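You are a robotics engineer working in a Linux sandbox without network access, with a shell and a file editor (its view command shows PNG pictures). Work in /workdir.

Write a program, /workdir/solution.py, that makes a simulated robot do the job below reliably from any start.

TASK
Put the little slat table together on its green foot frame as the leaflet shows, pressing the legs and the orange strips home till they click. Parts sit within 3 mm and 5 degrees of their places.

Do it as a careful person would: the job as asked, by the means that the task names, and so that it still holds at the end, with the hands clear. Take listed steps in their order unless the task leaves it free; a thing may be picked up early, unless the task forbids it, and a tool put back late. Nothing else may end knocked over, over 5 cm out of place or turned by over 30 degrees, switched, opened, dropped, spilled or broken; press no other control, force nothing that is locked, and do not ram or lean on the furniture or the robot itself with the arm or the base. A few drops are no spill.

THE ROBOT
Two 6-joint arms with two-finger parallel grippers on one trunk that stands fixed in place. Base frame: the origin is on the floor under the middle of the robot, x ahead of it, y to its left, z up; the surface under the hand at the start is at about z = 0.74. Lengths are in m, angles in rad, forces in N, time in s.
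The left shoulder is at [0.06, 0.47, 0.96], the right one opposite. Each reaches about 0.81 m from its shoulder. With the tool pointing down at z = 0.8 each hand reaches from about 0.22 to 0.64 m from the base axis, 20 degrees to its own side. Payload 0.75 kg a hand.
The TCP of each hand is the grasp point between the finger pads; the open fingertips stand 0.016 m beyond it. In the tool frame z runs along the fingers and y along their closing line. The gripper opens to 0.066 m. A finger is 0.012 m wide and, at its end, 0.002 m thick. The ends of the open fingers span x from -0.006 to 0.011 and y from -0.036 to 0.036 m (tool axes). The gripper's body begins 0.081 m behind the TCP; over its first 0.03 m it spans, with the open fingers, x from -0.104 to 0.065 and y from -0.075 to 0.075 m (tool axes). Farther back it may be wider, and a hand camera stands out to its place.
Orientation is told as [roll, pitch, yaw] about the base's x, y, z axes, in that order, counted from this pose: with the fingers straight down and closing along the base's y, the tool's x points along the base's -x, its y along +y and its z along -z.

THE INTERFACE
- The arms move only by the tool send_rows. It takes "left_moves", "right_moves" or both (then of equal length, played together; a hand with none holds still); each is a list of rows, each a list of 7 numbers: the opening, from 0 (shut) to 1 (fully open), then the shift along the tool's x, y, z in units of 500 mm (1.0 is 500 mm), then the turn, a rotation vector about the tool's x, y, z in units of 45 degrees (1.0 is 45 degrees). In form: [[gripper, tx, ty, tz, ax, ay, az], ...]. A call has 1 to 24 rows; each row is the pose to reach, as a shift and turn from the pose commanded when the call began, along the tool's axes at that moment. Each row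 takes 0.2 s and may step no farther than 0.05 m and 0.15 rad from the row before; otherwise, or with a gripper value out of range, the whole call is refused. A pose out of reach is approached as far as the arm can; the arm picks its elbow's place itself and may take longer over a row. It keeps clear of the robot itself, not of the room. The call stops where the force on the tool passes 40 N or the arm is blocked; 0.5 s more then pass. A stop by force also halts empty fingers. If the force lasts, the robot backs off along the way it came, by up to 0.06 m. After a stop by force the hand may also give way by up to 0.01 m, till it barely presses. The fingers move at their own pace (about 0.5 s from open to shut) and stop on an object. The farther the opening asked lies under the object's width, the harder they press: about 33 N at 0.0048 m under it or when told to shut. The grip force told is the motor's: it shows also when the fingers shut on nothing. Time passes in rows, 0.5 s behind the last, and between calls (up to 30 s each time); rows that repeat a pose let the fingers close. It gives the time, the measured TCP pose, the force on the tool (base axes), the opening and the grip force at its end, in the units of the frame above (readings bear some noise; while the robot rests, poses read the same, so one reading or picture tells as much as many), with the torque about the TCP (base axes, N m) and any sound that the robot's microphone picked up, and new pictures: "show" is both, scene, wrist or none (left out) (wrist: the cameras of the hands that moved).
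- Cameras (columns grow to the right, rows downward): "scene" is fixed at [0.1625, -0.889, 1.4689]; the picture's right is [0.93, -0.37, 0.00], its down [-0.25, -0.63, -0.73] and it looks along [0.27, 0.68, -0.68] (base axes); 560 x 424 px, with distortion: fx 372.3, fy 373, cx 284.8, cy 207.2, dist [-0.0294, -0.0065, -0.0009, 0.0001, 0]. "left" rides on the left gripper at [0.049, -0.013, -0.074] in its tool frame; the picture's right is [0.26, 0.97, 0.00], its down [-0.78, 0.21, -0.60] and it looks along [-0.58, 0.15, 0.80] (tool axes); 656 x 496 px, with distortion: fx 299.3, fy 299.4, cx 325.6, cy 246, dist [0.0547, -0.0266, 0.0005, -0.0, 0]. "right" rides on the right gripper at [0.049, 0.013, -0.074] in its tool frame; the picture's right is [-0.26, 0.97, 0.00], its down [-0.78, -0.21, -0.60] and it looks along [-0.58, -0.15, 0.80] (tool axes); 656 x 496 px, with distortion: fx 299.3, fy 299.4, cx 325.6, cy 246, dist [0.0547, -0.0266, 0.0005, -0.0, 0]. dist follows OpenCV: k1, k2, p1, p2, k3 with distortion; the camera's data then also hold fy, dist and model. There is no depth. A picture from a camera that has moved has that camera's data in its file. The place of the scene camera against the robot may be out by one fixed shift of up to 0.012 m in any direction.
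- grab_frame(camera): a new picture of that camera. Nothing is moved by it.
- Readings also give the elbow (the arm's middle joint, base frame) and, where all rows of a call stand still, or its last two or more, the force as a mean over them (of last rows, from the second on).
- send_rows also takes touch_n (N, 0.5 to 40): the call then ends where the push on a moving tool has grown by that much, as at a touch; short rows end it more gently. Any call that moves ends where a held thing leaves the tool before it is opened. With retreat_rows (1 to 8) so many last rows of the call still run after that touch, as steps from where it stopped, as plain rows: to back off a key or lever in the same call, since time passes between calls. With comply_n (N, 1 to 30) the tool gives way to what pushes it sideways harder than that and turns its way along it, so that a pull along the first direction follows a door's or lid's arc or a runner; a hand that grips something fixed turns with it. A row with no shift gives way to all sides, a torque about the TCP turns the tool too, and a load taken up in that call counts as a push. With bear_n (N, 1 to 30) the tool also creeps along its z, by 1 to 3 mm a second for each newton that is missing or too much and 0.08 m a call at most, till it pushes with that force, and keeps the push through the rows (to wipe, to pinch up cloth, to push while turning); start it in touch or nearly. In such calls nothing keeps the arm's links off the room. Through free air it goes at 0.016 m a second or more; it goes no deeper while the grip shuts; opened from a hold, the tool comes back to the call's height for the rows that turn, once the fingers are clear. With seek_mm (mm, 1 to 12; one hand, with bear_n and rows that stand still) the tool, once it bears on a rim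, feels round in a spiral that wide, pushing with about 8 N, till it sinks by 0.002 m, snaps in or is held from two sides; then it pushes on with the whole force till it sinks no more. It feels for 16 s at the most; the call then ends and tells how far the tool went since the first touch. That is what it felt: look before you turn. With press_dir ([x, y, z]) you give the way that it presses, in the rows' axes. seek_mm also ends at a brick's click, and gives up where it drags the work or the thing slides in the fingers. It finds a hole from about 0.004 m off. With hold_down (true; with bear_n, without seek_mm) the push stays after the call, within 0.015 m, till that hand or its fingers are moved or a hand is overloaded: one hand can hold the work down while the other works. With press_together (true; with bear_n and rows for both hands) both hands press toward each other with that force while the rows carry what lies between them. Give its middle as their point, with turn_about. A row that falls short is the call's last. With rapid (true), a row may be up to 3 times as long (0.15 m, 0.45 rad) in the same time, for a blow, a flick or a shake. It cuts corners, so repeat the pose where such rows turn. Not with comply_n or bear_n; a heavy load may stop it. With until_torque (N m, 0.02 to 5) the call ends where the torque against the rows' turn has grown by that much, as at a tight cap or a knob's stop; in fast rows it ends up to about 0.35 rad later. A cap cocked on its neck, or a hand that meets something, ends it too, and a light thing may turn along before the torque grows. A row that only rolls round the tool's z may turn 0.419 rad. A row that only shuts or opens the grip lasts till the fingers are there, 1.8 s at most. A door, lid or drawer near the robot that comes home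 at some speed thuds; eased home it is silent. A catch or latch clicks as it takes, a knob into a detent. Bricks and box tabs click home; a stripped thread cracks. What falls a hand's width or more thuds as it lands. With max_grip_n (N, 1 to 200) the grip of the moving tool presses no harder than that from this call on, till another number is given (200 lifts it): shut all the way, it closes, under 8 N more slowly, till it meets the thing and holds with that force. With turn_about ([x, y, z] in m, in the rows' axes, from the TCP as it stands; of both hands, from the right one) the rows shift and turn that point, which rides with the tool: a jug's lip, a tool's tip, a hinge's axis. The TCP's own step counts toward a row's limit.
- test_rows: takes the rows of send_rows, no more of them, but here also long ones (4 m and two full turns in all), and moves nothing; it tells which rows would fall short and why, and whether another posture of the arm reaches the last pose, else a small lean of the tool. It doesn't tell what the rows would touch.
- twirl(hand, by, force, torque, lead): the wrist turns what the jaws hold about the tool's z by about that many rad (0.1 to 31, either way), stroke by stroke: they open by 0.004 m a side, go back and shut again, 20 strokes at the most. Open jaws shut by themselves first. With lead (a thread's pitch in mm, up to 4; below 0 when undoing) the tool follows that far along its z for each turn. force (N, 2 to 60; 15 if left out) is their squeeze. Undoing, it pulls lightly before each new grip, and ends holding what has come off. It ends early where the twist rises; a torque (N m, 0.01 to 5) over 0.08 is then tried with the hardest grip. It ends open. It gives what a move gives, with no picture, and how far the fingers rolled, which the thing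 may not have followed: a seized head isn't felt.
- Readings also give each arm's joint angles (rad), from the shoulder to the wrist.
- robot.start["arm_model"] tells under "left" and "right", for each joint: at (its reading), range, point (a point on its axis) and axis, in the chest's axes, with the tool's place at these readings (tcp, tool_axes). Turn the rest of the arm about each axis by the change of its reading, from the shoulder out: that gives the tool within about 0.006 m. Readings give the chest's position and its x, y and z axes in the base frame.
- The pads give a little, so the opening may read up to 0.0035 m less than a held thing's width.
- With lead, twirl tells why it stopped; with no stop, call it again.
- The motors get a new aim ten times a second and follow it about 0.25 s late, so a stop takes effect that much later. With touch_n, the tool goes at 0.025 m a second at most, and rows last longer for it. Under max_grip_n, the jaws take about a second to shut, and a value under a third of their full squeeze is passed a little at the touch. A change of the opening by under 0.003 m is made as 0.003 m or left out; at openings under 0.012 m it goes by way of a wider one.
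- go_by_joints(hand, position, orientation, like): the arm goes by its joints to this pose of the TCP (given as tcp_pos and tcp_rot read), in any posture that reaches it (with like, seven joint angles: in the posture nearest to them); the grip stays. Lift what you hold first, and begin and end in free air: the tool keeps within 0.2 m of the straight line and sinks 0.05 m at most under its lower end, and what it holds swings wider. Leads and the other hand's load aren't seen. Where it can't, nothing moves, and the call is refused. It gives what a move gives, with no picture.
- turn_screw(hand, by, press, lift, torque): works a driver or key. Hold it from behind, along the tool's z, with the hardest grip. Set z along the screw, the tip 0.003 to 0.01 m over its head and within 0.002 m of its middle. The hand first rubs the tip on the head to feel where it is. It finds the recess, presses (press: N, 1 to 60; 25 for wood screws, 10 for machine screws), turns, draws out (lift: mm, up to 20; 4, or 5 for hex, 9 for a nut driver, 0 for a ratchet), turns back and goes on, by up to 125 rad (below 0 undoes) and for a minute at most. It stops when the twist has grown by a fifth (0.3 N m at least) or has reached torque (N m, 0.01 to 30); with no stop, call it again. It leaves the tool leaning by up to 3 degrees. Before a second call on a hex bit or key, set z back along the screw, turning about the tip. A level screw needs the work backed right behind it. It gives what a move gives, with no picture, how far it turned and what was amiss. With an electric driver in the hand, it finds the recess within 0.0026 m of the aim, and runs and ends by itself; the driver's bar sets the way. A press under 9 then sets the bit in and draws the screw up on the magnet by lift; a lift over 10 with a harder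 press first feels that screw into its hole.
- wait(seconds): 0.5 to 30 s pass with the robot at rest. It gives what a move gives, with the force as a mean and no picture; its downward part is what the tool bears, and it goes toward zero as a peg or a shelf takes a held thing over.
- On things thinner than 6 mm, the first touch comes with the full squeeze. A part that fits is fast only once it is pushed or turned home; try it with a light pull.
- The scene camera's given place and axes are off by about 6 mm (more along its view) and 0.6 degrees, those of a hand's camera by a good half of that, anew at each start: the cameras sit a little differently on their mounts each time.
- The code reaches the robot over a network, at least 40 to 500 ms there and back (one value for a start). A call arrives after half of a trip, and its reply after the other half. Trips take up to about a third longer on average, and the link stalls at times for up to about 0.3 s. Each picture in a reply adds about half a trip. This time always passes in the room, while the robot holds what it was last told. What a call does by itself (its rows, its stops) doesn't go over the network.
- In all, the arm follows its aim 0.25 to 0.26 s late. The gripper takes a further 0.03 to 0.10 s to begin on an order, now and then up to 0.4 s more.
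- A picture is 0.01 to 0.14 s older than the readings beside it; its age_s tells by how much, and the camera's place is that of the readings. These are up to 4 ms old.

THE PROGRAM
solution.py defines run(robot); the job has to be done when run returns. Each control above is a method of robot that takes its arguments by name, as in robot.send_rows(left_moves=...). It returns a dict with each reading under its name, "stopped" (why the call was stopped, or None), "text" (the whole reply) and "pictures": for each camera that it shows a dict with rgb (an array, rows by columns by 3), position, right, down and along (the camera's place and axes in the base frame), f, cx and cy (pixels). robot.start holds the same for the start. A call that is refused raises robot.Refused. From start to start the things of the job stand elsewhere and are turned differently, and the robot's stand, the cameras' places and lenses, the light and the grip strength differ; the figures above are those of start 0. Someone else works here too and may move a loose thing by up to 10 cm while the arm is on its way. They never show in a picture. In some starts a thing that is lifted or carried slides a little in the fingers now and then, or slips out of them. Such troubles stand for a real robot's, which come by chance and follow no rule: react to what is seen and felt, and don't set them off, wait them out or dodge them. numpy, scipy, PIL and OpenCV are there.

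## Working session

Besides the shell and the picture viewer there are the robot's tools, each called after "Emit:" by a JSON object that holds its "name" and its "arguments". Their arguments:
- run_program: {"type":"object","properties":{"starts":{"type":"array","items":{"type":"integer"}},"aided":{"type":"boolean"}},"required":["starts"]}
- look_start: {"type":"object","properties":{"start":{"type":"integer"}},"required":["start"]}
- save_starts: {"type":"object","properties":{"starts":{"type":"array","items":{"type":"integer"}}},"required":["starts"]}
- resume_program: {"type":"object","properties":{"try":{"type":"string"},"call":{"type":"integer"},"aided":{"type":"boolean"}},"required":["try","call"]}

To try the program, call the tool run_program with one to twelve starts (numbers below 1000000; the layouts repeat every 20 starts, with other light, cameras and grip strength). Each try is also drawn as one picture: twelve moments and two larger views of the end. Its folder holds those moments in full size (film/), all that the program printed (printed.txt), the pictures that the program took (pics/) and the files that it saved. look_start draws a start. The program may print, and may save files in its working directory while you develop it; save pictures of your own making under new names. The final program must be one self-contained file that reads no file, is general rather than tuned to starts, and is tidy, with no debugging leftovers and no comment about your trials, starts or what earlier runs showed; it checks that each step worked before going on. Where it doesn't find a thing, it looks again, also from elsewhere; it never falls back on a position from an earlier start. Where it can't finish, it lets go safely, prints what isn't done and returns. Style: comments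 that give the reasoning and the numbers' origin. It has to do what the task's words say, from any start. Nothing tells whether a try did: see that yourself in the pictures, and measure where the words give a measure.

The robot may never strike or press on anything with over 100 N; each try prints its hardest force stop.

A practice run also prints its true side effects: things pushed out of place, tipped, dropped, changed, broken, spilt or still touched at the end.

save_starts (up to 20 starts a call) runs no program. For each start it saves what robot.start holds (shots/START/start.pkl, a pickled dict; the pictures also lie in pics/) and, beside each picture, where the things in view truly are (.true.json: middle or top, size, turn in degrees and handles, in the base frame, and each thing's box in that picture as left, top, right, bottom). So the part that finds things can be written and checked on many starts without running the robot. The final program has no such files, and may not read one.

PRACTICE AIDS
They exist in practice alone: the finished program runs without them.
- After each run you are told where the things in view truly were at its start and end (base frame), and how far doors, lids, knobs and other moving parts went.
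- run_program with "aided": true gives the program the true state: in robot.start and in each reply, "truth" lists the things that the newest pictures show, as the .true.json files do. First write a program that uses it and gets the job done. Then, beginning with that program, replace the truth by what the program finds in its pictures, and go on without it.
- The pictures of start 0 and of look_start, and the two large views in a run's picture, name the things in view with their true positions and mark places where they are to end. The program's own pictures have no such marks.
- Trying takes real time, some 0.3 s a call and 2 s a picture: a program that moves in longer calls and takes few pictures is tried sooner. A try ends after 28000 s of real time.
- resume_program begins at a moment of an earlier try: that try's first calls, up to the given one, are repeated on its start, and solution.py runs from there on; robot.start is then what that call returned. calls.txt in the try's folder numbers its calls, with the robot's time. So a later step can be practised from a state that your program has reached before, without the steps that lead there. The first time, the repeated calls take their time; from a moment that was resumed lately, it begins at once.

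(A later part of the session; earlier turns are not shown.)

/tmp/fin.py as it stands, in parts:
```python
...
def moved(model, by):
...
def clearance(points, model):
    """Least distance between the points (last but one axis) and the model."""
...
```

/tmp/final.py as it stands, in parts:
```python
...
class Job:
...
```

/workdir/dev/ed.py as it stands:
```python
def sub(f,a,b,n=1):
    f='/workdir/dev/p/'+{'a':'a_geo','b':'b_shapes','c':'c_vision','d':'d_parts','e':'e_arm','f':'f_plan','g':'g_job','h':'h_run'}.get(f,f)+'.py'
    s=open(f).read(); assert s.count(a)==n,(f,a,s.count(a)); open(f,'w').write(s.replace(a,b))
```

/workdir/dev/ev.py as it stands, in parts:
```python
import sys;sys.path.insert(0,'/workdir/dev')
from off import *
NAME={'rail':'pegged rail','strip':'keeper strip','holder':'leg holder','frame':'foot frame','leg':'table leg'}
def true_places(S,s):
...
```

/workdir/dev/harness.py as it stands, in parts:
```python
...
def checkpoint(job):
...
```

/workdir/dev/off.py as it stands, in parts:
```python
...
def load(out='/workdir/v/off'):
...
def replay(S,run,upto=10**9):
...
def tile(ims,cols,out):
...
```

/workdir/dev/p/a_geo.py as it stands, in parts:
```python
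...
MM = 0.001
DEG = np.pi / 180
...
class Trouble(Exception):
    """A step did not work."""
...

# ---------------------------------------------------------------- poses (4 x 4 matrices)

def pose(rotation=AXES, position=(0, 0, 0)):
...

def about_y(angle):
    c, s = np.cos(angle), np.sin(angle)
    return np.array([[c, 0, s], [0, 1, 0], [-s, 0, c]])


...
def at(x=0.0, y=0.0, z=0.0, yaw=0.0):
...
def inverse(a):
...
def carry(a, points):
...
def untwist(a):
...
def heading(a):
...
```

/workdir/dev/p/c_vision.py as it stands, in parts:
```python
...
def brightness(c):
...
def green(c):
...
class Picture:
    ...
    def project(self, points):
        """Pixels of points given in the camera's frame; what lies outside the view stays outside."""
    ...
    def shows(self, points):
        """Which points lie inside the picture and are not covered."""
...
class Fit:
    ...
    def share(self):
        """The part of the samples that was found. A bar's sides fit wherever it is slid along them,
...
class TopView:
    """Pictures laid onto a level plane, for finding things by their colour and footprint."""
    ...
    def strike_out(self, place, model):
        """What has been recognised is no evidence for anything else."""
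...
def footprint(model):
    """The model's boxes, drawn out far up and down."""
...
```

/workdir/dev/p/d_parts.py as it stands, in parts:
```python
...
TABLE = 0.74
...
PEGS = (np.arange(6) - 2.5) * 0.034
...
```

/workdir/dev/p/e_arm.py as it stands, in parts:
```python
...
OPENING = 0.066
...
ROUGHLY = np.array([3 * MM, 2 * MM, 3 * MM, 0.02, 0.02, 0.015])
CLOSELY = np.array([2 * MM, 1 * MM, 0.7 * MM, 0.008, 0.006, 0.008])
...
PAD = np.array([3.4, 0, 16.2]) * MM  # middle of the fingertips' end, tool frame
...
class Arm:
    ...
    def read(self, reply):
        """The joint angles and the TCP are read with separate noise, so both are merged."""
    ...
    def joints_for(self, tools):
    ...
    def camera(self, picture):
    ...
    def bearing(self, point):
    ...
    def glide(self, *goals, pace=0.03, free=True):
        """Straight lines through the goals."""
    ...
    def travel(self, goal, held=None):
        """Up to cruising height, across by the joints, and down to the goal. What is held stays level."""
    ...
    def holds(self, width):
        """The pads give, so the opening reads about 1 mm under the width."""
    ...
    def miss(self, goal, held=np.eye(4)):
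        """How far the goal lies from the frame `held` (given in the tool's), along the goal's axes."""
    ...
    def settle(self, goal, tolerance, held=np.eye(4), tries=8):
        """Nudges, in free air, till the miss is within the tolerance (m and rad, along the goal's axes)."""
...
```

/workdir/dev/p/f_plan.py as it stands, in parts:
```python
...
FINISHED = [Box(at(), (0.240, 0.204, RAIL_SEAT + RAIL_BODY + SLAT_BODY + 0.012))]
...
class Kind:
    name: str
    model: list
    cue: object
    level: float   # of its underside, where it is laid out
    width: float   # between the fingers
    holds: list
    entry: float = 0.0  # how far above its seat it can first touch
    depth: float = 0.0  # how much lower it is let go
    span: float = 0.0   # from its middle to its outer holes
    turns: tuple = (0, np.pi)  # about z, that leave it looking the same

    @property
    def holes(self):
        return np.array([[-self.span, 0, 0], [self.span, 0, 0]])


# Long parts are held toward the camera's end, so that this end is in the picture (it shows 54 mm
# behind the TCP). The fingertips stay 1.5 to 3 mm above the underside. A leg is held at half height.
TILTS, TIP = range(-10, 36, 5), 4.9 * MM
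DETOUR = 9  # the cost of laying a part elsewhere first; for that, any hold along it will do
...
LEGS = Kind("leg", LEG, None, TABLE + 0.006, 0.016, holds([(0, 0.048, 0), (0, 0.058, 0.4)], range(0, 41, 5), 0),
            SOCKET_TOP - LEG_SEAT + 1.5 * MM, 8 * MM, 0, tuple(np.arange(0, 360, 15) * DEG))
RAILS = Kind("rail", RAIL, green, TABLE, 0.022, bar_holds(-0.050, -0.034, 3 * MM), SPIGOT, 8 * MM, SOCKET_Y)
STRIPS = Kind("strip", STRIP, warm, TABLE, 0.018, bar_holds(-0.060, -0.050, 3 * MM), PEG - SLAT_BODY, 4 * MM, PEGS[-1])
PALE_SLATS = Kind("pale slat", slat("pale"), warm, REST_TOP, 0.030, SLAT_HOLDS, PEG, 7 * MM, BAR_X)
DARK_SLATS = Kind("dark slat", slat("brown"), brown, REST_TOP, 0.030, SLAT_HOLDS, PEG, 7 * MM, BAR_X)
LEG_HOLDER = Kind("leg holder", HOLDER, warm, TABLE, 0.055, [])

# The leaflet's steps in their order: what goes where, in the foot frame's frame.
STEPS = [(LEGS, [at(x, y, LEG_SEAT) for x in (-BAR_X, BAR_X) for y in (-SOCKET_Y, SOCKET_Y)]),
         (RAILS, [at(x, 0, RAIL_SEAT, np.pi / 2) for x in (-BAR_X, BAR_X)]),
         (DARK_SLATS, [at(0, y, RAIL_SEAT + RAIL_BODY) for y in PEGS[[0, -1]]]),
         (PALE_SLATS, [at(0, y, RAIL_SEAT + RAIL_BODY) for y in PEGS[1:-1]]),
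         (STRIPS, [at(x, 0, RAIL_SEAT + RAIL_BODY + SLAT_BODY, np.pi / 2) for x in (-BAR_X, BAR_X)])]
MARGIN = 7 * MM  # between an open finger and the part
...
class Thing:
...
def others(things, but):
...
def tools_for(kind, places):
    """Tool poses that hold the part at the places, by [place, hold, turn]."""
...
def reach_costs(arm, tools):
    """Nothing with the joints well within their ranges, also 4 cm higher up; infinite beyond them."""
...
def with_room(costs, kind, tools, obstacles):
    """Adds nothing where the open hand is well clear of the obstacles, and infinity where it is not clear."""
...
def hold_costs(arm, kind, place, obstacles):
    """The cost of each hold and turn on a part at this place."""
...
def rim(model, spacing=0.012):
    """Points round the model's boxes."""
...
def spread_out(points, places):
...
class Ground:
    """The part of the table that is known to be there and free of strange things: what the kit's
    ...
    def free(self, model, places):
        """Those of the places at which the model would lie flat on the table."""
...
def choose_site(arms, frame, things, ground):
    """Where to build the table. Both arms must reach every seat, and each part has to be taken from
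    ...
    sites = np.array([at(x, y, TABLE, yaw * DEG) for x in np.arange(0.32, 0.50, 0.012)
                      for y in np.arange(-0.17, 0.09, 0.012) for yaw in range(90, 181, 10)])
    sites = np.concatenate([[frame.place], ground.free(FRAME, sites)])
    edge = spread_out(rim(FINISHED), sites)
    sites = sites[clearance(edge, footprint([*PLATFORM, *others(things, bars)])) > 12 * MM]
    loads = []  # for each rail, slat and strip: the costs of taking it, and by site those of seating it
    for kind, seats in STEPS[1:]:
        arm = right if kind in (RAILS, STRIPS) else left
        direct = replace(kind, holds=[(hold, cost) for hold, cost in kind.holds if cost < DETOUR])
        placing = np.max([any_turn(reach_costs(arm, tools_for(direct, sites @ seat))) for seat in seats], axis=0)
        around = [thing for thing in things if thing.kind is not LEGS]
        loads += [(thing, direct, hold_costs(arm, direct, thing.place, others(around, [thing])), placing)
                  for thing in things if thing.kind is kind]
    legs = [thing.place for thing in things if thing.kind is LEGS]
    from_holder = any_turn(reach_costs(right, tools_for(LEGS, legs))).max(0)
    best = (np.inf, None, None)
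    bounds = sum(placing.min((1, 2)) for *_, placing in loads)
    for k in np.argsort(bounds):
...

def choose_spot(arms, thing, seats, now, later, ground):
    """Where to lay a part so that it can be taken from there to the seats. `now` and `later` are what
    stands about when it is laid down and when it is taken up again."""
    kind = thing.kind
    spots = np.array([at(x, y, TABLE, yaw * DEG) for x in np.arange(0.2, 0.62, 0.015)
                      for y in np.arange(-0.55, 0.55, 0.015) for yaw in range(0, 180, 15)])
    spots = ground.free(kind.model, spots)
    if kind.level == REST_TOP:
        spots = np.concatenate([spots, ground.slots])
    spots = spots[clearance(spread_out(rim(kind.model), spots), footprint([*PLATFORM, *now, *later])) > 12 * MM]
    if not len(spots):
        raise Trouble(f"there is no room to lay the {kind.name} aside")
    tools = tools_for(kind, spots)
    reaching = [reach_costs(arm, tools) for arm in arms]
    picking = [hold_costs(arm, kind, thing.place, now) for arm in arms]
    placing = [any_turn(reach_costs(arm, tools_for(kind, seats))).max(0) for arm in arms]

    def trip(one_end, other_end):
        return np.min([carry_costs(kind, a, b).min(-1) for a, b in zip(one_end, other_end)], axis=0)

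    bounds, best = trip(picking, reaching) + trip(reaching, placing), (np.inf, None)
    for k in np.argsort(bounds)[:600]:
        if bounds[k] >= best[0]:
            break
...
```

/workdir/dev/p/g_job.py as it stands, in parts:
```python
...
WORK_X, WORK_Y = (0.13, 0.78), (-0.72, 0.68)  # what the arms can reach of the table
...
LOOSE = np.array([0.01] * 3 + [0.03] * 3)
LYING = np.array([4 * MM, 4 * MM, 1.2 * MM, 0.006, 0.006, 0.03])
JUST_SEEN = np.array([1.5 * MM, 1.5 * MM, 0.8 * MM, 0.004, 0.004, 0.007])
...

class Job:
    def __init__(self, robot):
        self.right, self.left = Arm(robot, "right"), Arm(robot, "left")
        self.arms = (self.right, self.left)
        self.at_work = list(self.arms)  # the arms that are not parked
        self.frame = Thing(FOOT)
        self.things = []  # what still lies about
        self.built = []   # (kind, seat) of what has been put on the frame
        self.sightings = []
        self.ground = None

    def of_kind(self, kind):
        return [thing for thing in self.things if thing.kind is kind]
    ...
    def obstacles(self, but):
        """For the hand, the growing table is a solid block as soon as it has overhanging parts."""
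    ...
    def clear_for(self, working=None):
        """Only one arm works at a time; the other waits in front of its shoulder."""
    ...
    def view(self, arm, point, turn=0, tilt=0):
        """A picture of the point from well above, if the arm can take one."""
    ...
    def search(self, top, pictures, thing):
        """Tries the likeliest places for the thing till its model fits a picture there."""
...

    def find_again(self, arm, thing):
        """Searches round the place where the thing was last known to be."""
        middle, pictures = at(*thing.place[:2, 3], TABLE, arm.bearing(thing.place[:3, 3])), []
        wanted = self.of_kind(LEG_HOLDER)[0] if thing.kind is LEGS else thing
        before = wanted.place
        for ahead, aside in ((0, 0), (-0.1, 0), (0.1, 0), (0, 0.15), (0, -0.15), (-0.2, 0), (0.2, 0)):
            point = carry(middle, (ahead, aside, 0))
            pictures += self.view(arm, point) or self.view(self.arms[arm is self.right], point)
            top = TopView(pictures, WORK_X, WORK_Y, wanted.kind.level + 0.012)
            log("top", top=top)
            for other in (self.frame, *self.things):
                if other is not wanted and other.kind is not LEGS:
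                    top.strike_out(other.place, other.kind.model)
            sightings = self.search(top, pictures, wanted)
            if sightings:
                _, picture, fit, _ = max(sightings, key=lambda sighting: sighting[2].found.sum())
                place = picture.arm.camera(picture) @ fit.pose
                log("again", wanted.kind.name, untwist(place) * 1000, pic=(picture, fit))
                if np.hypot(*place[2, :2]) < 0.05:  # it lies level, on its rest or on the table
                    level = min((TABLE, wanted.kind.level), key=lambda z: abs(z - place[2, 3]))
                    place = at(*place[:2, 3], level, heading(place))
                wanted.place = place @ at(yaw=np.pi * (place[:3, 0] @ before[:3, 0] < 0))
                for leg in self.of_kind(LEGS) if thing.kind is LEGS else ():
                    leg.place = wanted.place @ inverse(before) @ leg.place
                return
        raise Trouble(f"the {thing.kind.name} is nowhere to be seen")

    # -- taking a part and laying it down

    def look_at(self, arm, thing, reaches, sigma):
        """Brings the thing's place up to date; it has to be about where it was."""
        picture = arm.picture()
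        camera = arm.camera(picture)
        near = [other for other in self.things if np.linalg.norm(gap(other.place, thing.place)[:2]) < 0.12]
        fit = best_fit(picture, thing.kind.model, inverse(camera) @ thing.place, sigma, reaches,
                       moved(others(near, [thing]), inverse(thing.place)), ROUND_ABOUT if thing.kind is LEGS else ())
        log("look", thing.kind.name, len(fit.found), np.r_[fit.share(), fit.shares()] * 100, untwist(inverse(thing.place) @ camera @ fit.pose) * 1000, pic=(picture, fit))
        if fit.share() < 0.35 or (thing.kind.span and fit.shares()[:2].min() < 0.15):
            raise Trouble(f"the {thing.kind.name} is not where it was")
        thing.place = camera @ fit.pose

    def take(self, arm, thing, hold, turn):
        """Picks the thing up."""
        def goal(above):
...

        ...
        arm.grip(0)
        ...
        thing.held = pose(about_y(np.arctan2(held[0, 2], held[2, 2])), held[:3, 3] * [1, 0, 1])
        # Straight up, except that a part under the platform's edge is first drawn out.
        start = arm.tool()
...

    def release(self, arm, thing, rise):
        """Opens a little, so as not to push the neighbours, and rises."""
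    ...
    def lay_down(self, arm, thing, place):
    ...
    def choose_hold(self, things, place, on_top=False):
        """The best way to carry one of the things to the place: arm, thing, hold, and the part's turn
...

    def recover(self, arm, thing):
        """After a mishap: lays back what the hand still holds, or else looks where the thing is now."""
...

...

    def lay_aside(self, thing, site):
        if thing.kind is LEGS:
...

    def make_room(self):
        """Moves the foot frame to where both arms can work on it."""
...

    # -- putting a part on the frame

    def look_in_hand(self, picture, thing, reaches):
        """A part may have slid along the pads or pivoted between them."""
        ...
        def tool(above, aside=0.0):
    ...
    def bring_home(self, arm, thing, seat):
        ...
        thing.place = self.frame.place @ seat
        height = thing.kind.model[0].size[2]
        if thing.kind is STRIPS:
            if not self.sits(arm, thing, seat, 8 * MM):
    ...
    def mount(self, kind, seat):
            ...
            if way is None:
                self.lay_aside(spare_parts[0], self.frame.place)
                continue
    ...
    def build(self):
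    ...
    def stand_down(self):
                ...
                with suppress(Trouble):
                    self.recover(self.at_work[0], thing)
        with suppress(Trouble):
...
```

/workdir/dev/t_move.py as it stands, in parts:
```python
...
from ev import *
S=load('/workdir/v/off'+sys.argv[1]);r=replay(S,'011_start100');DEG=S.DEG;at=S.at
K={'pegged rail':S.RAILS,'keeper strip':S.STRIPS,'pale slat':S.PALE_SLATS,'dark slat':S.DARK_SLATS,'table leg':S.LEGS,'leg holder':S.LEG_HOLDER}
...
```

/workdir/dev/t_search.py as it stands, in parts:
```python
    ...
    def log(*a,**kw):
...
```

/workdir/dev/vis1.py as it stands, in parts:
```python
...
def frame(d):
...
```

View /workdir/runs/024_start412/film.png

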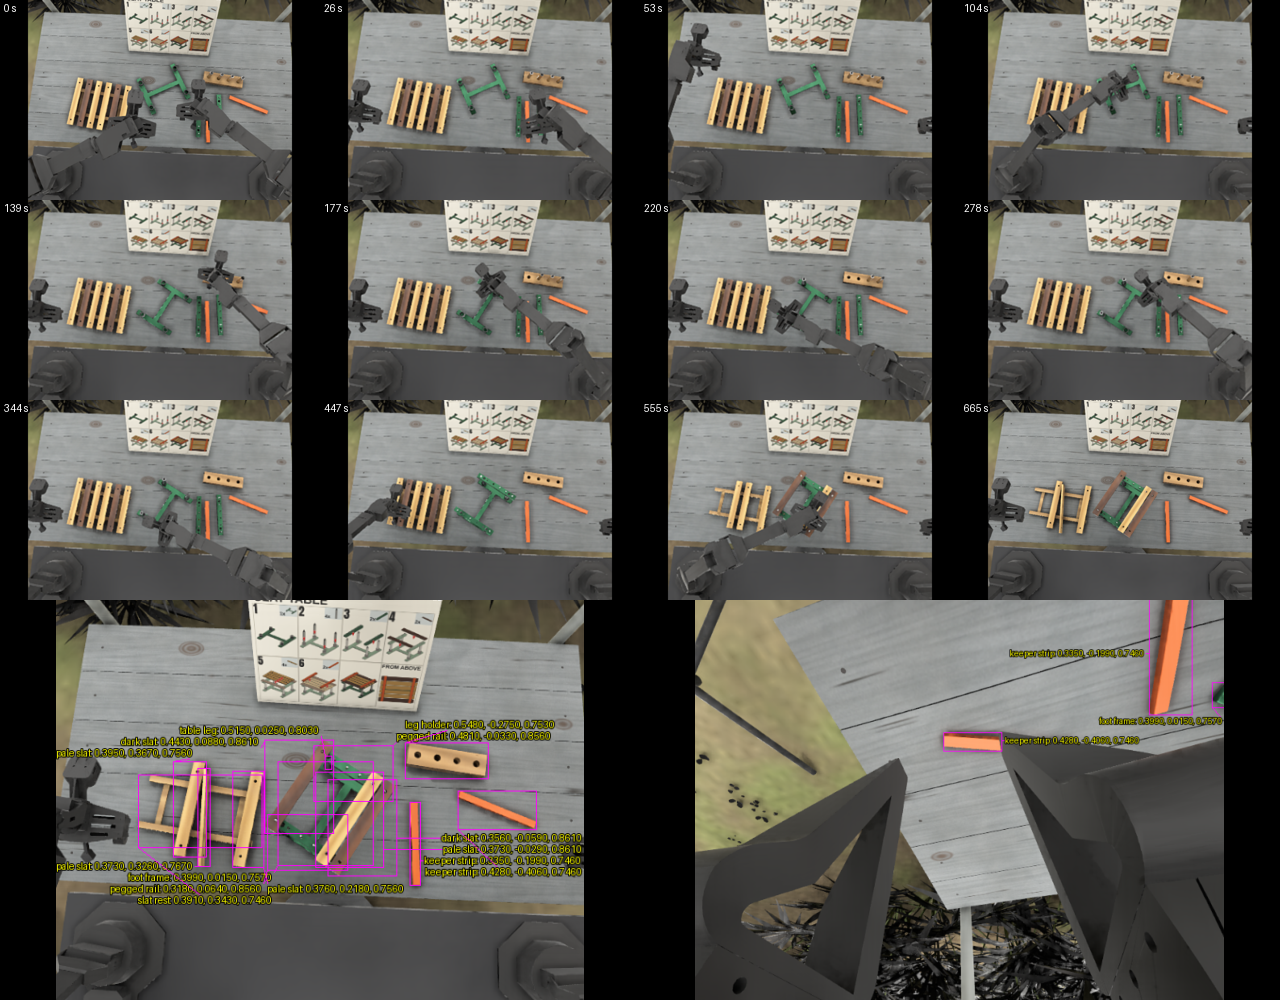

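```bash
cd /workdir; ls runs/024_start412/pics | grep png | tail -9 | tr '\n' ' '; ls runs/023_start412/pics | grep png | tail -52 | tr '\n' ' '; python - <<'E'
import sys;sys.path.insert(0,'dev')
from off import *
fs=sorted(glob.glob('runs/023_start412/pics/*_right.png'),key=lambda f:int(os.path.basename(f).split('_')[0]))
ims=[]
for f in fs[-40:]:
    im=cv2.resize(cv2.imread(f),None,fx=.4,fy=.4,interpolation=cv2.INTER_AREA);cv2.putText(im,os.path.basename(f)[:3],(4,16),0,.6,(0,0,255),2);ims.append(im)
tile(ims,6,'v/t.png')
E
```

```text
389_left.png 391_left.png 408_left.png 410_left.png 412_left.png 414_left.png 416_left.png 419_left.png 421_left.png 413_left.png 417_left.png 419_left.png 422_left.png 424_left.png 429_left.png 435_left.png 442_left.png 447_left.png 449_left.png 451_left.png 454_left.png 459_left.png 463_left.png 473_left.png 477_left.png 480_right.png 482_right.png 486_right.png 488_right.png 490_right.png 492_right.png 498_right.png 504_right.png 510_right.png 514_right.png 528_right.png 530_right.png 532_right.png 542_right.png 544_right.png 546_right.png 548_right.png 557_right.png 559_right.png 563_right.png 565_right.png 567_right.png 571_right.png 579_right.png 585_right.png 598_right.png 601_right.png 604_right.png 610_right.png 614_right.png 658_right.png 660_right.png 664_right.png 671_right.png 675_left.png 680_left.png 
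```

View /workdir/v/t.png

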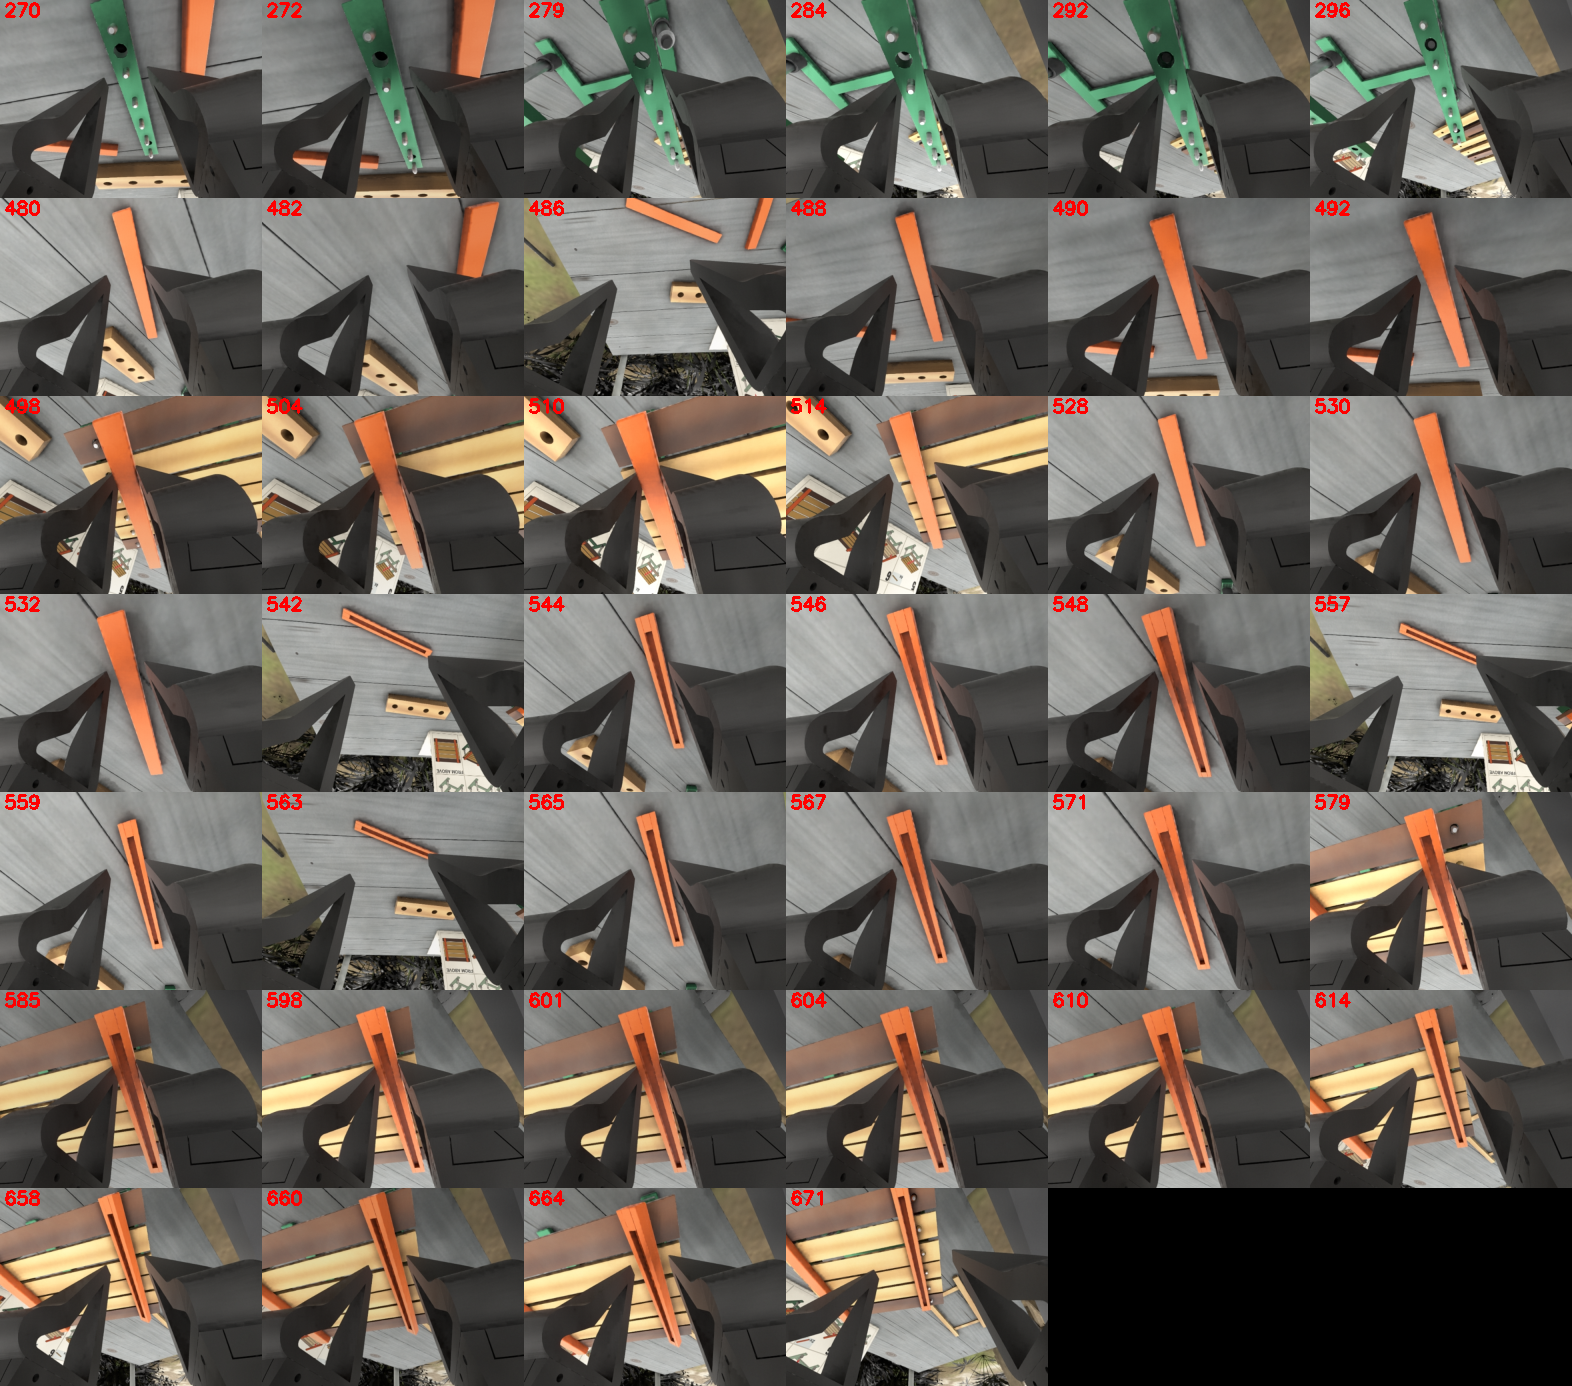

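```bash
cd /workdir/runs; for d in 01[5-9]_* 02[0-24]_*; do [ -f $d/log.txt ] && awk -v d=$d '/HOLD/{k=$3" "$4; n[$3]++} /gripped/{g=substr($1,2)} /STOPPED.*left the tool/{print d, k, "calls after grip:", substr($1,2)-g, $5,$6}' $d/log.txt; done | sed 's/ [0-9.]* calls/ calls/'; grep -h "left the tool" 023_*/printed.txt | cut -c1-70; ls -d 01[5-9]_* 02[0-4]_* | wc -l
```

```text
019_start118 pale slat calls after grip: 1 row 5
019_start118 pale slat calls after grip: 1 row 4
019_start200 pale slat calls after grip: 2 row 4
020_start305 dark slat calls after grip: 1 row 4
020_start309 pale slat calls after grip: 2 row 6
020_start316 rail calls after grip: 2 row 1
020_start316 foot frame calls after grip: 3 row 10
020_start316 foot frame calls after grip: 1 row 4
022_start309 pale slat calls after grip: 2 row 1
022_start317 rail calls after grip: 1 row 4
022_start320 rail calls after grip: 1 row 4
022_start320 rail calls after grip: 2 row 1
024_start412 pale slat calls after grip: 1 row 4
024_start412 pale slat calls after grip: 2 row 5
024_start416 rail calls after grip: 2 row 4
Moving the foot frame: the right arm stopped: stopped in row 5 (right 
Moving the foot frame: the right arm stopped: stopped in row 4 (right 
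Fitting a strip: the right arm stopped: stopped in row 5 (right hand):
Moving the strip: the right arm stopped: stopped in row 5 (right hand)
50
```

```bash
cd /workdir; cat > /tmp/ho.py <<'E'
import sys,time,itertools;sys.path.insert(0,'/workdir/dev')
from ev import *
from scipy.spatial.transform import Rotation
S=load('/workdir/v/off0');r=replay(S,'011_start100');DEG=S.DEG;at=S.at;np.set_printoptions(precision=2,suppress=True,linewidth=200)
job=S.Job(r)
E=np.array(list(itertools.product(range(0,360,15),(-30,-15,0,15,30),range(0,360,15))))
Rs=Rotation.from_euler('ZYX',E,degrees=True).as_matrix()
P=np.array([S.pose(R,(x,y,z)) for R in Rs for x in (0.3,0.4) for y in (0,) for z in (1.05,1.12)]);EE=np.repeat(E,4,0)
def hold(x,t): return S.holds([(x,0.003,0)],[t],S.TIP)[0][0]
for giver,taker in (job.arms,job.arms[::-1]):
  for roll in (90,-90,180):
    for gt in (-10,10,35):
      g=P@hold(-0.06,gt);cg=S.reach_costs(giver,g)+np.where(g[:,2,2]>0.2,np.inf,0)
      best=[]
      for tt in (0,10,20,30):
        t=P@at(z=.006)@S.pose(Rotation.from_euler('x',roll,degrees=True).as_matrix())@at(z=-.006,yaw=np.pi)@hold(-0.06,tt)
        c=cg+S.reach_costs(taker,t)+np.where(t[:,2,2]>0.2,np.inf,0);k=c.argmin();best.append((c[k],tt,k,t[k]))
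      c,tt,k,t=min(best,key=lambda b:b[0])
      print(giver.side,roll,gt,'cost %.1f'%c,'tt',tt,EE[k],P[k][:3,3],giver.joints_for(g[k]),taker.joints_for(t))
E
python /tmp/ho.py
```

```text
right 90 -10 cost 0.0 tt 30 [120   0 285] [0.3  0.   1.12] [ 1.38  0.03  1.82 -1.44  0.99  0.12] [-1.    0.02  1.4  -0.27  1.2   0.  ]
right 90 10 cost 0.0 tt 0 [105  30 270] [0.3  0.   1.12] [ 1.42 -0.02  1.91 -1.67  1.01 -0.19] [-1.03  0.06  1.45 -0.15  1.14  0.31]
right 90 35 cost 0.1 tt 0 [ 90  30 255] [0.3  0.   1.12] [ 1.36 -0.16  2.06 -1.79  0.73 -0.19] [-1.06  0.02  1.52 -0.01  1.02  0.44]
right -90 -10 cost 0.0 tt 0 [ 75 -30   0] [0.3  0.   1.05] [ 1.03  0.16  1.47  0.1   1.17 -0.3 ] [-1.45  0.2   1.93  1.78  1.25 -0.07]
right -90 10 cost 0.0 tt 0 [ 75 -15   0] [0.3  0.   1.12] [ 1.02  0.1   1.29  0.12  1.33 -0.29] [-1.44  0.1   1.86  1.72  1.21 -0.15]
right -90 35 cost 0.0 tt 0 [75  0 15] [0.3  0.   1.12] [ 0.87  0.05  1.39  0.48  1.25 -0.4 ] [-1.41  0.06  1.77  1.4   1.11 -0.16]
right 180 -10 cost 0.1 tt 30 [120 -15 285] [0.3  0.   1.12] [ 1.35  0.    1.88 -1.44  0.89  0.38] [-0.65  0.18  1.82 -1.73  1.45  0.1 ]
right 180 10 cost 0.2 tt 30 [105 -15 285] [0.3  0.   1.12] [ 1.37 -0.06  2.01 -1.64  0.84  0.65] [-0.62  0.37  1.54 -1.61  1.71 -0.03]
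right 180 35 cost 0.1 tt 0 [ 75  15 105] [0.3  0.   1.12] [0.59 0.34 1.58 1.6  1.65 0.02] [-1.39  0.05  1.86  1.48  1.01 -0.52]
left 90 -10 cost 0.0 tt 0 [285 -30   0] [0.3  0.   1.05] [-1.03  0.16  1.47 -0.1   1.17  0.3 ] [ 1.45  0.2   1.93 -1.78  1.25  0.07]
left 90 10 cost 0.0 tt 0 [285 -15   0] [0.3  0.   1.12] [-1.02  0.1   1.29 -0.12  1.33  0.29] [ 1.44  0.1   1.86 -1.72  1.21  0.15]
left 90 35 cost 0.0 tt 0 [285   0 345] [0.3  0.   1.12] [-0.87  0.05  1.39 -0.48  1.25  0.4 ] [ 1.41  0.06  1.77 -1.4   1.11  0.16]
left -90 -10 cost 0.0 tt 30 [240   0  75] [0.3  0.   1.12] [-1.38  0.03  1.82  1.44  0.99 -0.12] [ 1.    0.02  1.4   0.27  1.2  -0.  ]
left -90 10 cost 0.0 tt 0 [255  30  90] [0.3  0.   1.12] [-1.42 -0.02  1.91  1.67  1.01  0.19] [ 1.03  0.06  1.45  0.15  1.14 -0.31]
left -90 35 cost 0.1 tt 0 [270  30 105] [0.3  0.   1.12] [-1.36 -0.16  2.06  1.79  0.73  0.19] [ 1.06  0.02  1.52  0.01  1.02 -0.44]
left 180 -10 cost 0.1 tt 30 [240 -15  75] [0.3  0.   1.12] [-1.35  0.    1.88  1.44  0.89 -0.38] [ 0.65  0.18  1.82  1.73  1.45 -0.1 ]
left 180 10 cost 0.2 tt 30 [255 -15  75] [0.3  0.   1.12] [-1.37 -0.06  2.01  1.64  0.84 -0.65] [0.62 0.37 1.54 1.61 1.71 0.03]
left 180 35 cost 0.1 tt 0 [285  15 255] [0.3  0.   1.12] [-0.59  0.34  1.58 -1.6   1.65 -0.02] [ 1.39  0.05  1.86 -1.48  1.01  0.52]
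```

```bash
cd /workdir; cat > /tmp/sp.py <<'E'
import sys,time;sys.path.insert(0,'/workdir/dev')
from ev import *
from dataclasses import replace
S=load('/workdir/v/off'+sys.argv[1]);r=replay(S,'011_start100');DEG=S.DEG;at=S.at;np.set_printoptions(precision=0,suppress=True)
K={'pegged rail':S.RAILS,'keeper strip':S.STRIPS,'pale slat':S.PALE_SLATS,'dark slat':S.DARK_SLATS,'table leg':S.LEGS,'leg holder':S.LEG_HOLDER}
S.log=lambda *a,**k:None
def spots(job,thing,arm):
    kind=replace(thing.kind,holds=[h for h in thing.kind.holds if h[1]<S.DETOUR])
    sp=np.array([at(x,y,S.TABLE,yaw*DEG) for x in np.arange(0.2,0.62,0.015) for y in np.arange(-0.55,0.55,0.015) for yaw in range(0,180,15)])
    sp=job.ground.free(kind.model,sp);now=job.obstacles(thing)
    sp=sp[S.clearance(S.spread_out(S.rim(kind.model),sp),S.footprint([*S.PLATFORM,*now]))>.012]
    if not len(sp): return 0
    T=S.tools_for(kind,sp);c=S.reach_costs(arm,T);ok=np.where(np.isfinite(c.min((1,2))))[0];n=0
    for k in ok[::max(1,len(ok)//20)]:
        n+=np.isfinite(S.with_room(c[k],kind,T[k],[*S.PLATFORM,*now])).any()
    return f'{len(ok)}/{n}'
for s in range(int(sys.argv[1]),18,2):
    job=S.Job(r)
    tp=true_places(S,s);job.things=things=[S.Thing(K[n],p) for n in K for p in tp[n]];job.frame=frame=S.Thing(S.FOOT,tp['foot frame'][0]);job.ground=S.Ground([frame,*things])
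    msg=[]
    def shift(thing,choose): thing.place=choose()
    job.shift=shift;seen=set()
    def mount(kind,seat):
        w=job.choose_hold(job.of_kind(kind),frame.place@seat,kind is not S.LEGS)
        if kind not in seen and kind is not S.LEGS: seen.add(kind);msg.append(f'{kind.name}:{spots(job,w[1],job.arms[w[0] is job.right])}')
        job.things.remove(w[1]);job.at_work=[w[0]];job.built.append((kind,seat))
    job.mount=mount;S.checkpoint=lambda j:None
    job.make_room();job.build();print(s,msg,flush=True)
E
(OMP_NUM_THREADS=1 python /tmp/sp.py 0 > /tmp/e0 2>&1 & OMP_NUM_THREADS=1 python /tmp/sp.py 1 > /tmp/e1 2>&1; wait); cat /tmp/e0 /tmp/e1 | sort -n
```

```text
0 ['rail:214/19', 'dark slat:312/19', 'pale slat:312/19', 'strip:313/15']
1 ['rail:472/21', 'dark slat:18/18', 'pale slat:18/18', 'strip:575/18']
2 ['rail:65/16', 'dark slat:147/20', 'pale slat:147/20', 'strip:458/7']
3 ['rail:160/18', 'dark slat:34/21', 'pale slat:34/21', 'strip:329/15']
4 ['rail:13/8', 'dark slat:47/18', 'pale slat:47/18', 'strip:125/15']
5 ['rail:30/28', 'dark slat:96/21', 'pale slat:96/21', 'strip:137/17']
6 ['rail:151/13', 'dark slat:179/16', 'pale slat:179/16', 'strip:279/16']
7 ['rail:95/14', 'dark slat:751/20', 'pale slat:751/20', 'strip:305/17']
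8 ['rail:170/20', 'dark slat:496/18', 'pale slat:496/18', 'strip:458/11']
9 ['rail:55/18', 'dark slat:23/22', 'pale slat:23/22', 'strip:148/13']
10 ['rail:138/16', 'dark slat:58/25', 'pale slat:58/25', 'strip:202/11']
11 ['rail:109/15', 'dark slat:29/29', 'pale slat:29/29', 'strip:220/12']
12 ['rail:153/19', 'dark slat:38/30', 'pale slat:38/30', 'strip:281/18']
13 ['rail:168/15', 'dark slat:291/19', 'pale slat:291/19', 'strip:246/12']
14 ['rail:458/21', 'dark slat:191/22', 'pale slat:191/22', 'strip:801/9']
15 ['rail:49/9', 'dark slat:102/11', 'pale slat:105/9', 'strip:677/7']
16 ['rail:92/21', 'dark slat:86/19', 'pale slat:86/19', 'strip:232/20']
17 ['rail:83/9', 'dark slat:87/21', 'pale slat:87/21', 'strip:332/13']
```

```bash
cd /workdir/dev; rm -rf p_old4; cp -r p p_old4; python - <<'E'
from ed import sub
sub('a','''def about_y(angle):''','''def about_x(angle):
    c, s = np.cos(angle), np.sin(angle)
    return np.array([[1, 0, 0], [0, c, -s], [0, s, c]])


def about_y(angle):''')
sub('f','''    turns: tuple = (0, np.pi)  # about z, that leave it looking the same

''','''    turns: tuple = (0, np.pi)  # about z, that leave it looking the same
    upright: object = None     # of a part that has rolled over: what it is when it lies right
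    rolls: tuple = ()          # and the turns about its length that may make it so

    @property
    def height(self):
        body = self.model[0]
        return body.size[2] if isinstance(body, Box) else body.height

''')
sub('f','''
# The leaflet's steps in their order''','''

def held_at_end(kind):
    """The kind without the holds that are only good for a detour."""
    return replace(kind, holds=[(hold, cost) for hold, cost in kind.holds if cost < DETOUR])


def on_side(kind):
    """A bar that has rolled onto its side. It is gripped 14 mm deep, between a rail's pegs."""
    length, width, height = kind.model[0].size
    return replace(kind, model=[replace(kind.model[0], size=(length, height, width))], width=height,
                   holds=holds([(-0.068, width - 0.014, 0), (-0.034, width - 0.014, 0.5)], TILTS, TIP),
                   upright=kind, rolls=(np.pi / 2, -np.pi / 2))


ON_SIDE = {kind: on_side(kind) for kind in (RAILS, STRIPS, PALE_SLATS, DARK_SLATS)}
# A slat is alike on both faces, and a rail cannot rest on its pegs; only a strip can lie on its back.
ON_BACK = replace(held_at_end(STRIPS), upright=STRIPS, rolls=(np.pi,))

# The leaflet's steps in their order''')
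sub('f','''        direct = replace(kind, holds=[(hold, cost) for hold, cost in kind.holds if cost < DETOUR])
''','''        direct = held_at_end(kind)
''')
sub('f','''def choose_spot(arms, thing, seats, now, later, ground):
    """Where to lay a part so that it can be taken from there to the seats. `now` and `later` are what
    stands about when it is laid down and when it is taken up again."""
    kind = thing.kind
''','''def choose_spot(arms, kind, picking, seats, now, later, ground):
    """Where to lay a part so that it can be taken from there to the seats. `picking` is what each hold
    costs each arm now; `now` and `later` are what stands about when it is laid down and taken again."""
''')
sub('f','''    picking = [hold_costs(arm, kind, thing.place, now) for arm in arms]
''','')
s=open('p/f_plan.py').read()
s=s.rstrip('\n')+'''


def choose_meeting(arms, grips):
    """How to turn a bar, high up between the shoulders, so that each arm can reach its grip on it."""
    angles = list(itertools.product(range(0, 360, 15), (-15, 0, 15), range(0, 360, 15)))
    places = np.array([pose(turn, (0.32, 0, 1.12)) for turn in Rotation.from_euler("ZYX", angles, True).as_matrix()])
    # The less the hands point upward, the higher they stay above the table.
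    costs = sum(reach_costs(arm, places @ grip) + 2 * np.maximum((places @ grip)[:, 2, 2] + 0.5, 0) ** 2
                for arm, grip in zip(arms, grips))
    return places[costs.argmin()]


'''
open('p/f_plan.py','w').write(s)

sub('g','''        self.ground = None

''','''        self.ground = self.site = None

    def other(self, arm):
        return self.left if arm is self.right else self.right

''')
s=open('p/g_job.py').read()
a=s.index('    def find_again');b=s.index('    # -- taking a part')
s=s[:a]+'''    def find_again(self, arm, thing):
        """Searches round the place where the thing was last known to be. It may have rolled over."""
        middle, pictures = at(*thing.place[:2, 3], TABLE, arm.bearing(thing.place[:3, 3])), []
        wanted = self.of_kind(LEG_HOLDER)[0] if thing.kind is LEGS else thing
        before, upright = wanted.place, wanted.kind.upright or wanted.kind
        for ahead, aside in ((0, 0), (-0.1, 0), (0.1, 0), (0, 0.15), (0, -0.15), (-0.2, 0), (0.2, 0)):
            point, sightings = carry(middle, (ahead, aside, 0)), []
            pictures += self.view(arm, point) or self.view(self.other(arm), point)
            for kind in filter(None, (upright, ON_SIDE.get(upright))):
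                top = TopView(pictures, WORK_X, WORK_Y, kind.level + 0.012)
                log("top", top=top)
                for other in (self.frame, *self.things):
                    if other is not wanted and other.kind is not LEGS:
                        top.strike_out(other.place, other.kind.model)
                sightings += self.search(top, pictures, wanted if wanted is self.frame else Thing(kind))
            if sightings:
                break
        else:
            raise Trouble(f"the {thing.kind.name} is nowhere to be seen")
        _, picture, fit, found = max(sightings, key=lambda sighting: sighting[2].found.sum() * sighting[2].share())
        log("kinds", [(bool(s[3].kind.upright), int(s[2].found.sum()), round(s[2].share(), 2)) for s in sightings])
        wanted.kind, wanted.place = found.kind, picture.arm.camera(picture) @ fit.pose
        if wanted.kind is STRIPS and shows_underside(picture, wanted):
            wanted.kind = ON_BACK
        place = wanted.place @ at(yaw=np.pi * (wanted.place[:3, 0] @ before[:3, 0] < 0))
        log("again", wanted.kind.name, wanted.kind.rolls, untwist(place) * 1000, pic=(picture, fit))
        if np.hypot(*place[2, :2]) < 0.05:  # it lies level, on its rest or on the table
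            level = min((TABLE, upright.level), key=lambda z: abs(z - place[2, 3]))
            place = at(*place[:2, 3], level, heading(place))
        wanted.place = place
        for leg in self.of_kind(LEGS) if thing.kind is LEGS else ():
            leg.place = place @ inverse(before) @ leg.place

'''+s[b:]
a=s.index('    def take(');b=s.index('        # Straight up, except')
s=s[:a]+'''    def grasp(self, arm, thing, hold, sigma):
        """Comes at the thing from its top, looking three times on the way, and shuts the fingers on it."""
        def goal(above):
            return thing.place @ at(z=above) @ hold

        kind = thing.kind
        clear = kind.height - carry(hold, PAD)[2] + 0.012  # this much higher, the fingertips pass over it
        arm.travel(goal(max(clear + 0.01, 0.05)))
        self.look_at(arm, thing, (8, 24), sigma)
        arm.glide(goal(clear))
        picture = self.look_at(arm, thing, (4, 12), 1.5 * JUST_SEEN)
        if len(self.at_work) == 2 and shows_underside(picture, thing):
            raise WrongFace(f"the {kind.name} turns its underside to the hand")
        arm.settle(goal(clear), ROUGHLY)
        arm.glide(goal(3 * MM), pace=0.012)
        self.look_at(arm, thing, (4, 12), 1.5 * JUST_SEEN)
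        arm.settle(goal(0), CLOSELY)
        arm.grip(0)
        log("gripped", round(arm.width * 1000, 1), arm.miss(goal(0)) * 1000)
        if not arm.holds(kind.width):
            raise Trouble(f"the fingers did not close on the {kind.name}")
        # The pads centre a part and turn it square to them; it keeps its place and pitch along them.
        held = inverse(arm.tool()) @ thing.place
        thing.held = pose(about_y(np.arctan2(held[0, 2], held[2, 2])), held[:3, 3] * [1, 0, 1])

    def take(self, arm, thing, hold, turn):
        """Picks the thing up."""
        kind, thing.place = thing.kind, thing.place @ at(yaw=turn)
        self.clear_for(arm)
        arm.opening = kind.width + 2 * MARGIN
        self.grasp(arm, thing, hold, LYING)
'''+s[b:]
a=s.index('    def recover(');b=s.index('    def shift(')
s=s[:a]+'''    def choose_spot(self, thing, kind, picking):
        site = self.frame.place if self.built else self.site
        later = others(self.things, [thing]) + moved(FINISHED, site)
        seats = site @ np.array(dict(STEPS)[kind])
        return choose_spot(self.arms, kind, picking, seats, self.obstacles(thing), later, self.ground)

    def pass_on(self, giver, thing, roll, hold):
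        """The other hand takes the rolled part by its free end, from the side that the roll makes its top."""
        taker, upright = self.other(giver), Thing(thing.kind.upright)
        in_hand = (thing.held @ pose(about_x(roll), (0, 0, thing.kind.height / 2))
                   @ at(z=-upright.kind.height / 2, yaw=np.pi))
        giver.travel(choose_meeting((giver, taker), (inverse(in_hand), hold)) @ inverse(in_hand))
        upright.place, taker.opening = giver.tool() @ in_hand, upright.kind.width + 4 * MARGIN
        self.at_work, holding = list(self.arms), giver
        try:
            self.grasp(taker, upright, hold, LOOSE)
            thing.kind, thing.held, holding = upright.kind, upright.held, taker
        finally:
            empty = self.other(holding)
            empty.grip(OPENING)
            empty.glide(empty.tool() @ at(z=-0.07))
            self.clear_for(holding)

    def set_right(self, thing):
        """A hand cannot lean far enough to turn a bar over on the table, so it takes both hands."""
        kind, way = thing.kind.upright, self.choose_hold([thing], thing.place)
        if way is None:
            raise Trouble(f"the {kind.name} has rolled out of reach")
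        giver, _, first_hold, turn, _ = way
        taker, extra = self.other(giver), np.array([[cost if cost < DETOUR else np.inf] for _, cost in kind.holds])
        spot = self.choose_spot(thing, kind, [extra + (0 if arm is taker else np.inf) for arm in self.arms])
        costs = extra + hold_costs(taker, kind, spot, self.obstacles(thing))
        k, turn_there = np.unravel_index(costs.argmin(), costs.shape)
        self.take(giver, thing, first_hold, turn)
        self.look_in_hand(giver.picture(), thing, (4, 12, 32))
        for roll in thing.kind.rolls:
            with suppress(WrongFace):
                self.pass_on(giver, thing, roll, kind.holds[k][0])
                thing.place = spot @ at(yaw=kind.turns[turn_there])
                return self.lay_down(taker, thing, thing.place)
        raise Trouble(f"the {kind.name}'s top is not to be made out")

    def put_back(self, arm, thing):
        """Lays back what the hand still holds, or else looks where the thing is now."""
        if thing.held is not None and arm.holds(thing.kind.width):
            with suppress(Trouble):
                self.lay_down(arm, thing, thing.place)
                return
        if thing.held is not None and thing.kind is not LEGS:
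            thing.place = at(*(arm.tool() @ thing.held)[:2, 3], TABLE, heading(thing.place))
        self.release(arm, thing, 0.03)
        arm.opening = OPENING
        self.find_again(arm, thing)

    def recover(self, arm, thing):
        """After a mishap, sees to it that the thing lies the right way up at a known place."""
        self.put_back(arm, thing)
        for _ in range(4):
            if thing.kind.upright:
                try:
                    self.set_right(thing)
                except Trouble as trouble:
                    log("TROUBLE", trouble)
                    print(f"Setting a {thing.kind.name} right: {trouble}.")
                    self.put_back(self.at_work[0], thing)
        if thing.kind.upright:
            raise Trouble(f"a {thing.kind.name} has rolled over and could not be set right")

'''+s[b:]
a=s.index('    def lay_aside(');b=s.index('    # -- putting a part on')
s=s[:a]+'''    def lay_aside(self, thing):
        def choose_place():
            picking = [hold_costs(arm, thing.kind, thing.place, self.obstacles(thing)) for arm in self.arms]
            return self.choose_spot(thing, thing.kind, picking)

        if thing.kind is LEGS:
            raise Trouble("the legs cannot be brought within reach")
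        self.shift(thing, choose_place)

    def make_room(self):
        """Moves the foot frame to where both arms can work on it."""
        self.site, in_way = choose_site(self.arms, self.frame, self.things, self.ground)
        log("SITE", self.frame.place[:2, 3] * 1000, heading(self.frame.place) / DEG, self.site[:2, 3] * 1000, heading(self.site) / DEG, [t.kind.name for t in in_way])
        for thing in in_way:
            self.lay_aside(thing)
        if not np.allclose(self.site, self.frame.place):
            self.shift(self.frame, lambda: self.site)
        checkpoint(self)

'''+s[b:]
open('p/g_job.py','w').write(s)
sub('g','self.lay_aside(spare_parts[0], self.frame.place)','self.lay_aside(spare_parts[0])')
sub('g','self.recover(self.at_work[0], thing)','self.put_back(self.at_work[0], thing)')
sub('g','''        thing.place = camera @ fit.pose

    def grasp''','''        thing.place = camera @ fit.pose
        return picture

    def grasp''')
sub('g','''        height = thing.kind.model[0].size[2]
''','''        height = thing.kind.height
''')
sub('g','''class Job:''','''def shows_underside(picture, thing):
    """Whether the face that is taken for the top is not: a strip's underside has a dark groove 7 mm
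    wide, and a rail's is green where the pegs should be."""
    def colours(y, z):
        points = carry(inverse(picture.arm.camera(picture)) @ thing.place, [(x, y, thing.kind.height + z) for x in PEGS])
        return np.where(picture.shows(points)[:, None], picture.colours(picture.project(points)[None])[0], np.nan)

    log("face", np.nanmedian(brightness(colours(0, 0)) - (brightness(colours(-0.0065, 0)) + brightness(colours(0.0065, 0))) / 2) * 100, np.nanmedian(green(colours(0, 4 * MM))) * 100)
    if thing.kind is STRIPS:
        beside = (brightness(colours(-6.5 * MM, 0)) + brightness(colours(6.5 * MM, 0))) / 2
        return np.nanmedian(beside - brightness(colours(0, 0))) > 0.15
    return thing.kind is RAILS and np.nanmedian(green(colours(0, 4 * MM))) > 0.6


class Job:''')
sub('a','''# ---------------------------------------------------------------- poses''','''class WrongFace(Trouble):
    """A part is offered to a hand with its underside foremost."""


# ---------------------------------------------------------------- poses''')
E
cat xb.py; ls ../runs/024_start412/ck ../runs/022_start307/ck; grep -n "search" t_search.py | head
```

```text
def body(robot):
    job=restore('020_start315',53)
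    for arm in job.arms: arm.robot=robot
    for leg in job.of_kind(LEGS)[:3]:
        arm,thing,hold,turn,tt=job.choose_hold([leg],job.frame.place@STEPS[0][1][0])
        job.take(arm,thing,hold,turn);arm.travel(at(-0.05,0.05,0.1)@arm.tool(),thing.held)
        job.recover(arm,thing)
    job.build();job.clear_for()
def run(robot): dev_run(robot, body)
../runs/022_start307/ck:
127.pkl
155.pkl
196.pkl
237.pkl
261.pkl
291.pkl
336.pkl
364.pkl
395.pkl
427.pkl
456.pkl
482.pkl
52.pkl
523.pkl
571.pkl
88.pkl

../runs/024_start412/ck:
126.pkl
154.pkl
182.pkl
207.pkl
242.pkl
268.pkl
292.pkl
323.pkl
35.pkl
53.pkl
93.pkl
9:        if a[0]=='search':
```

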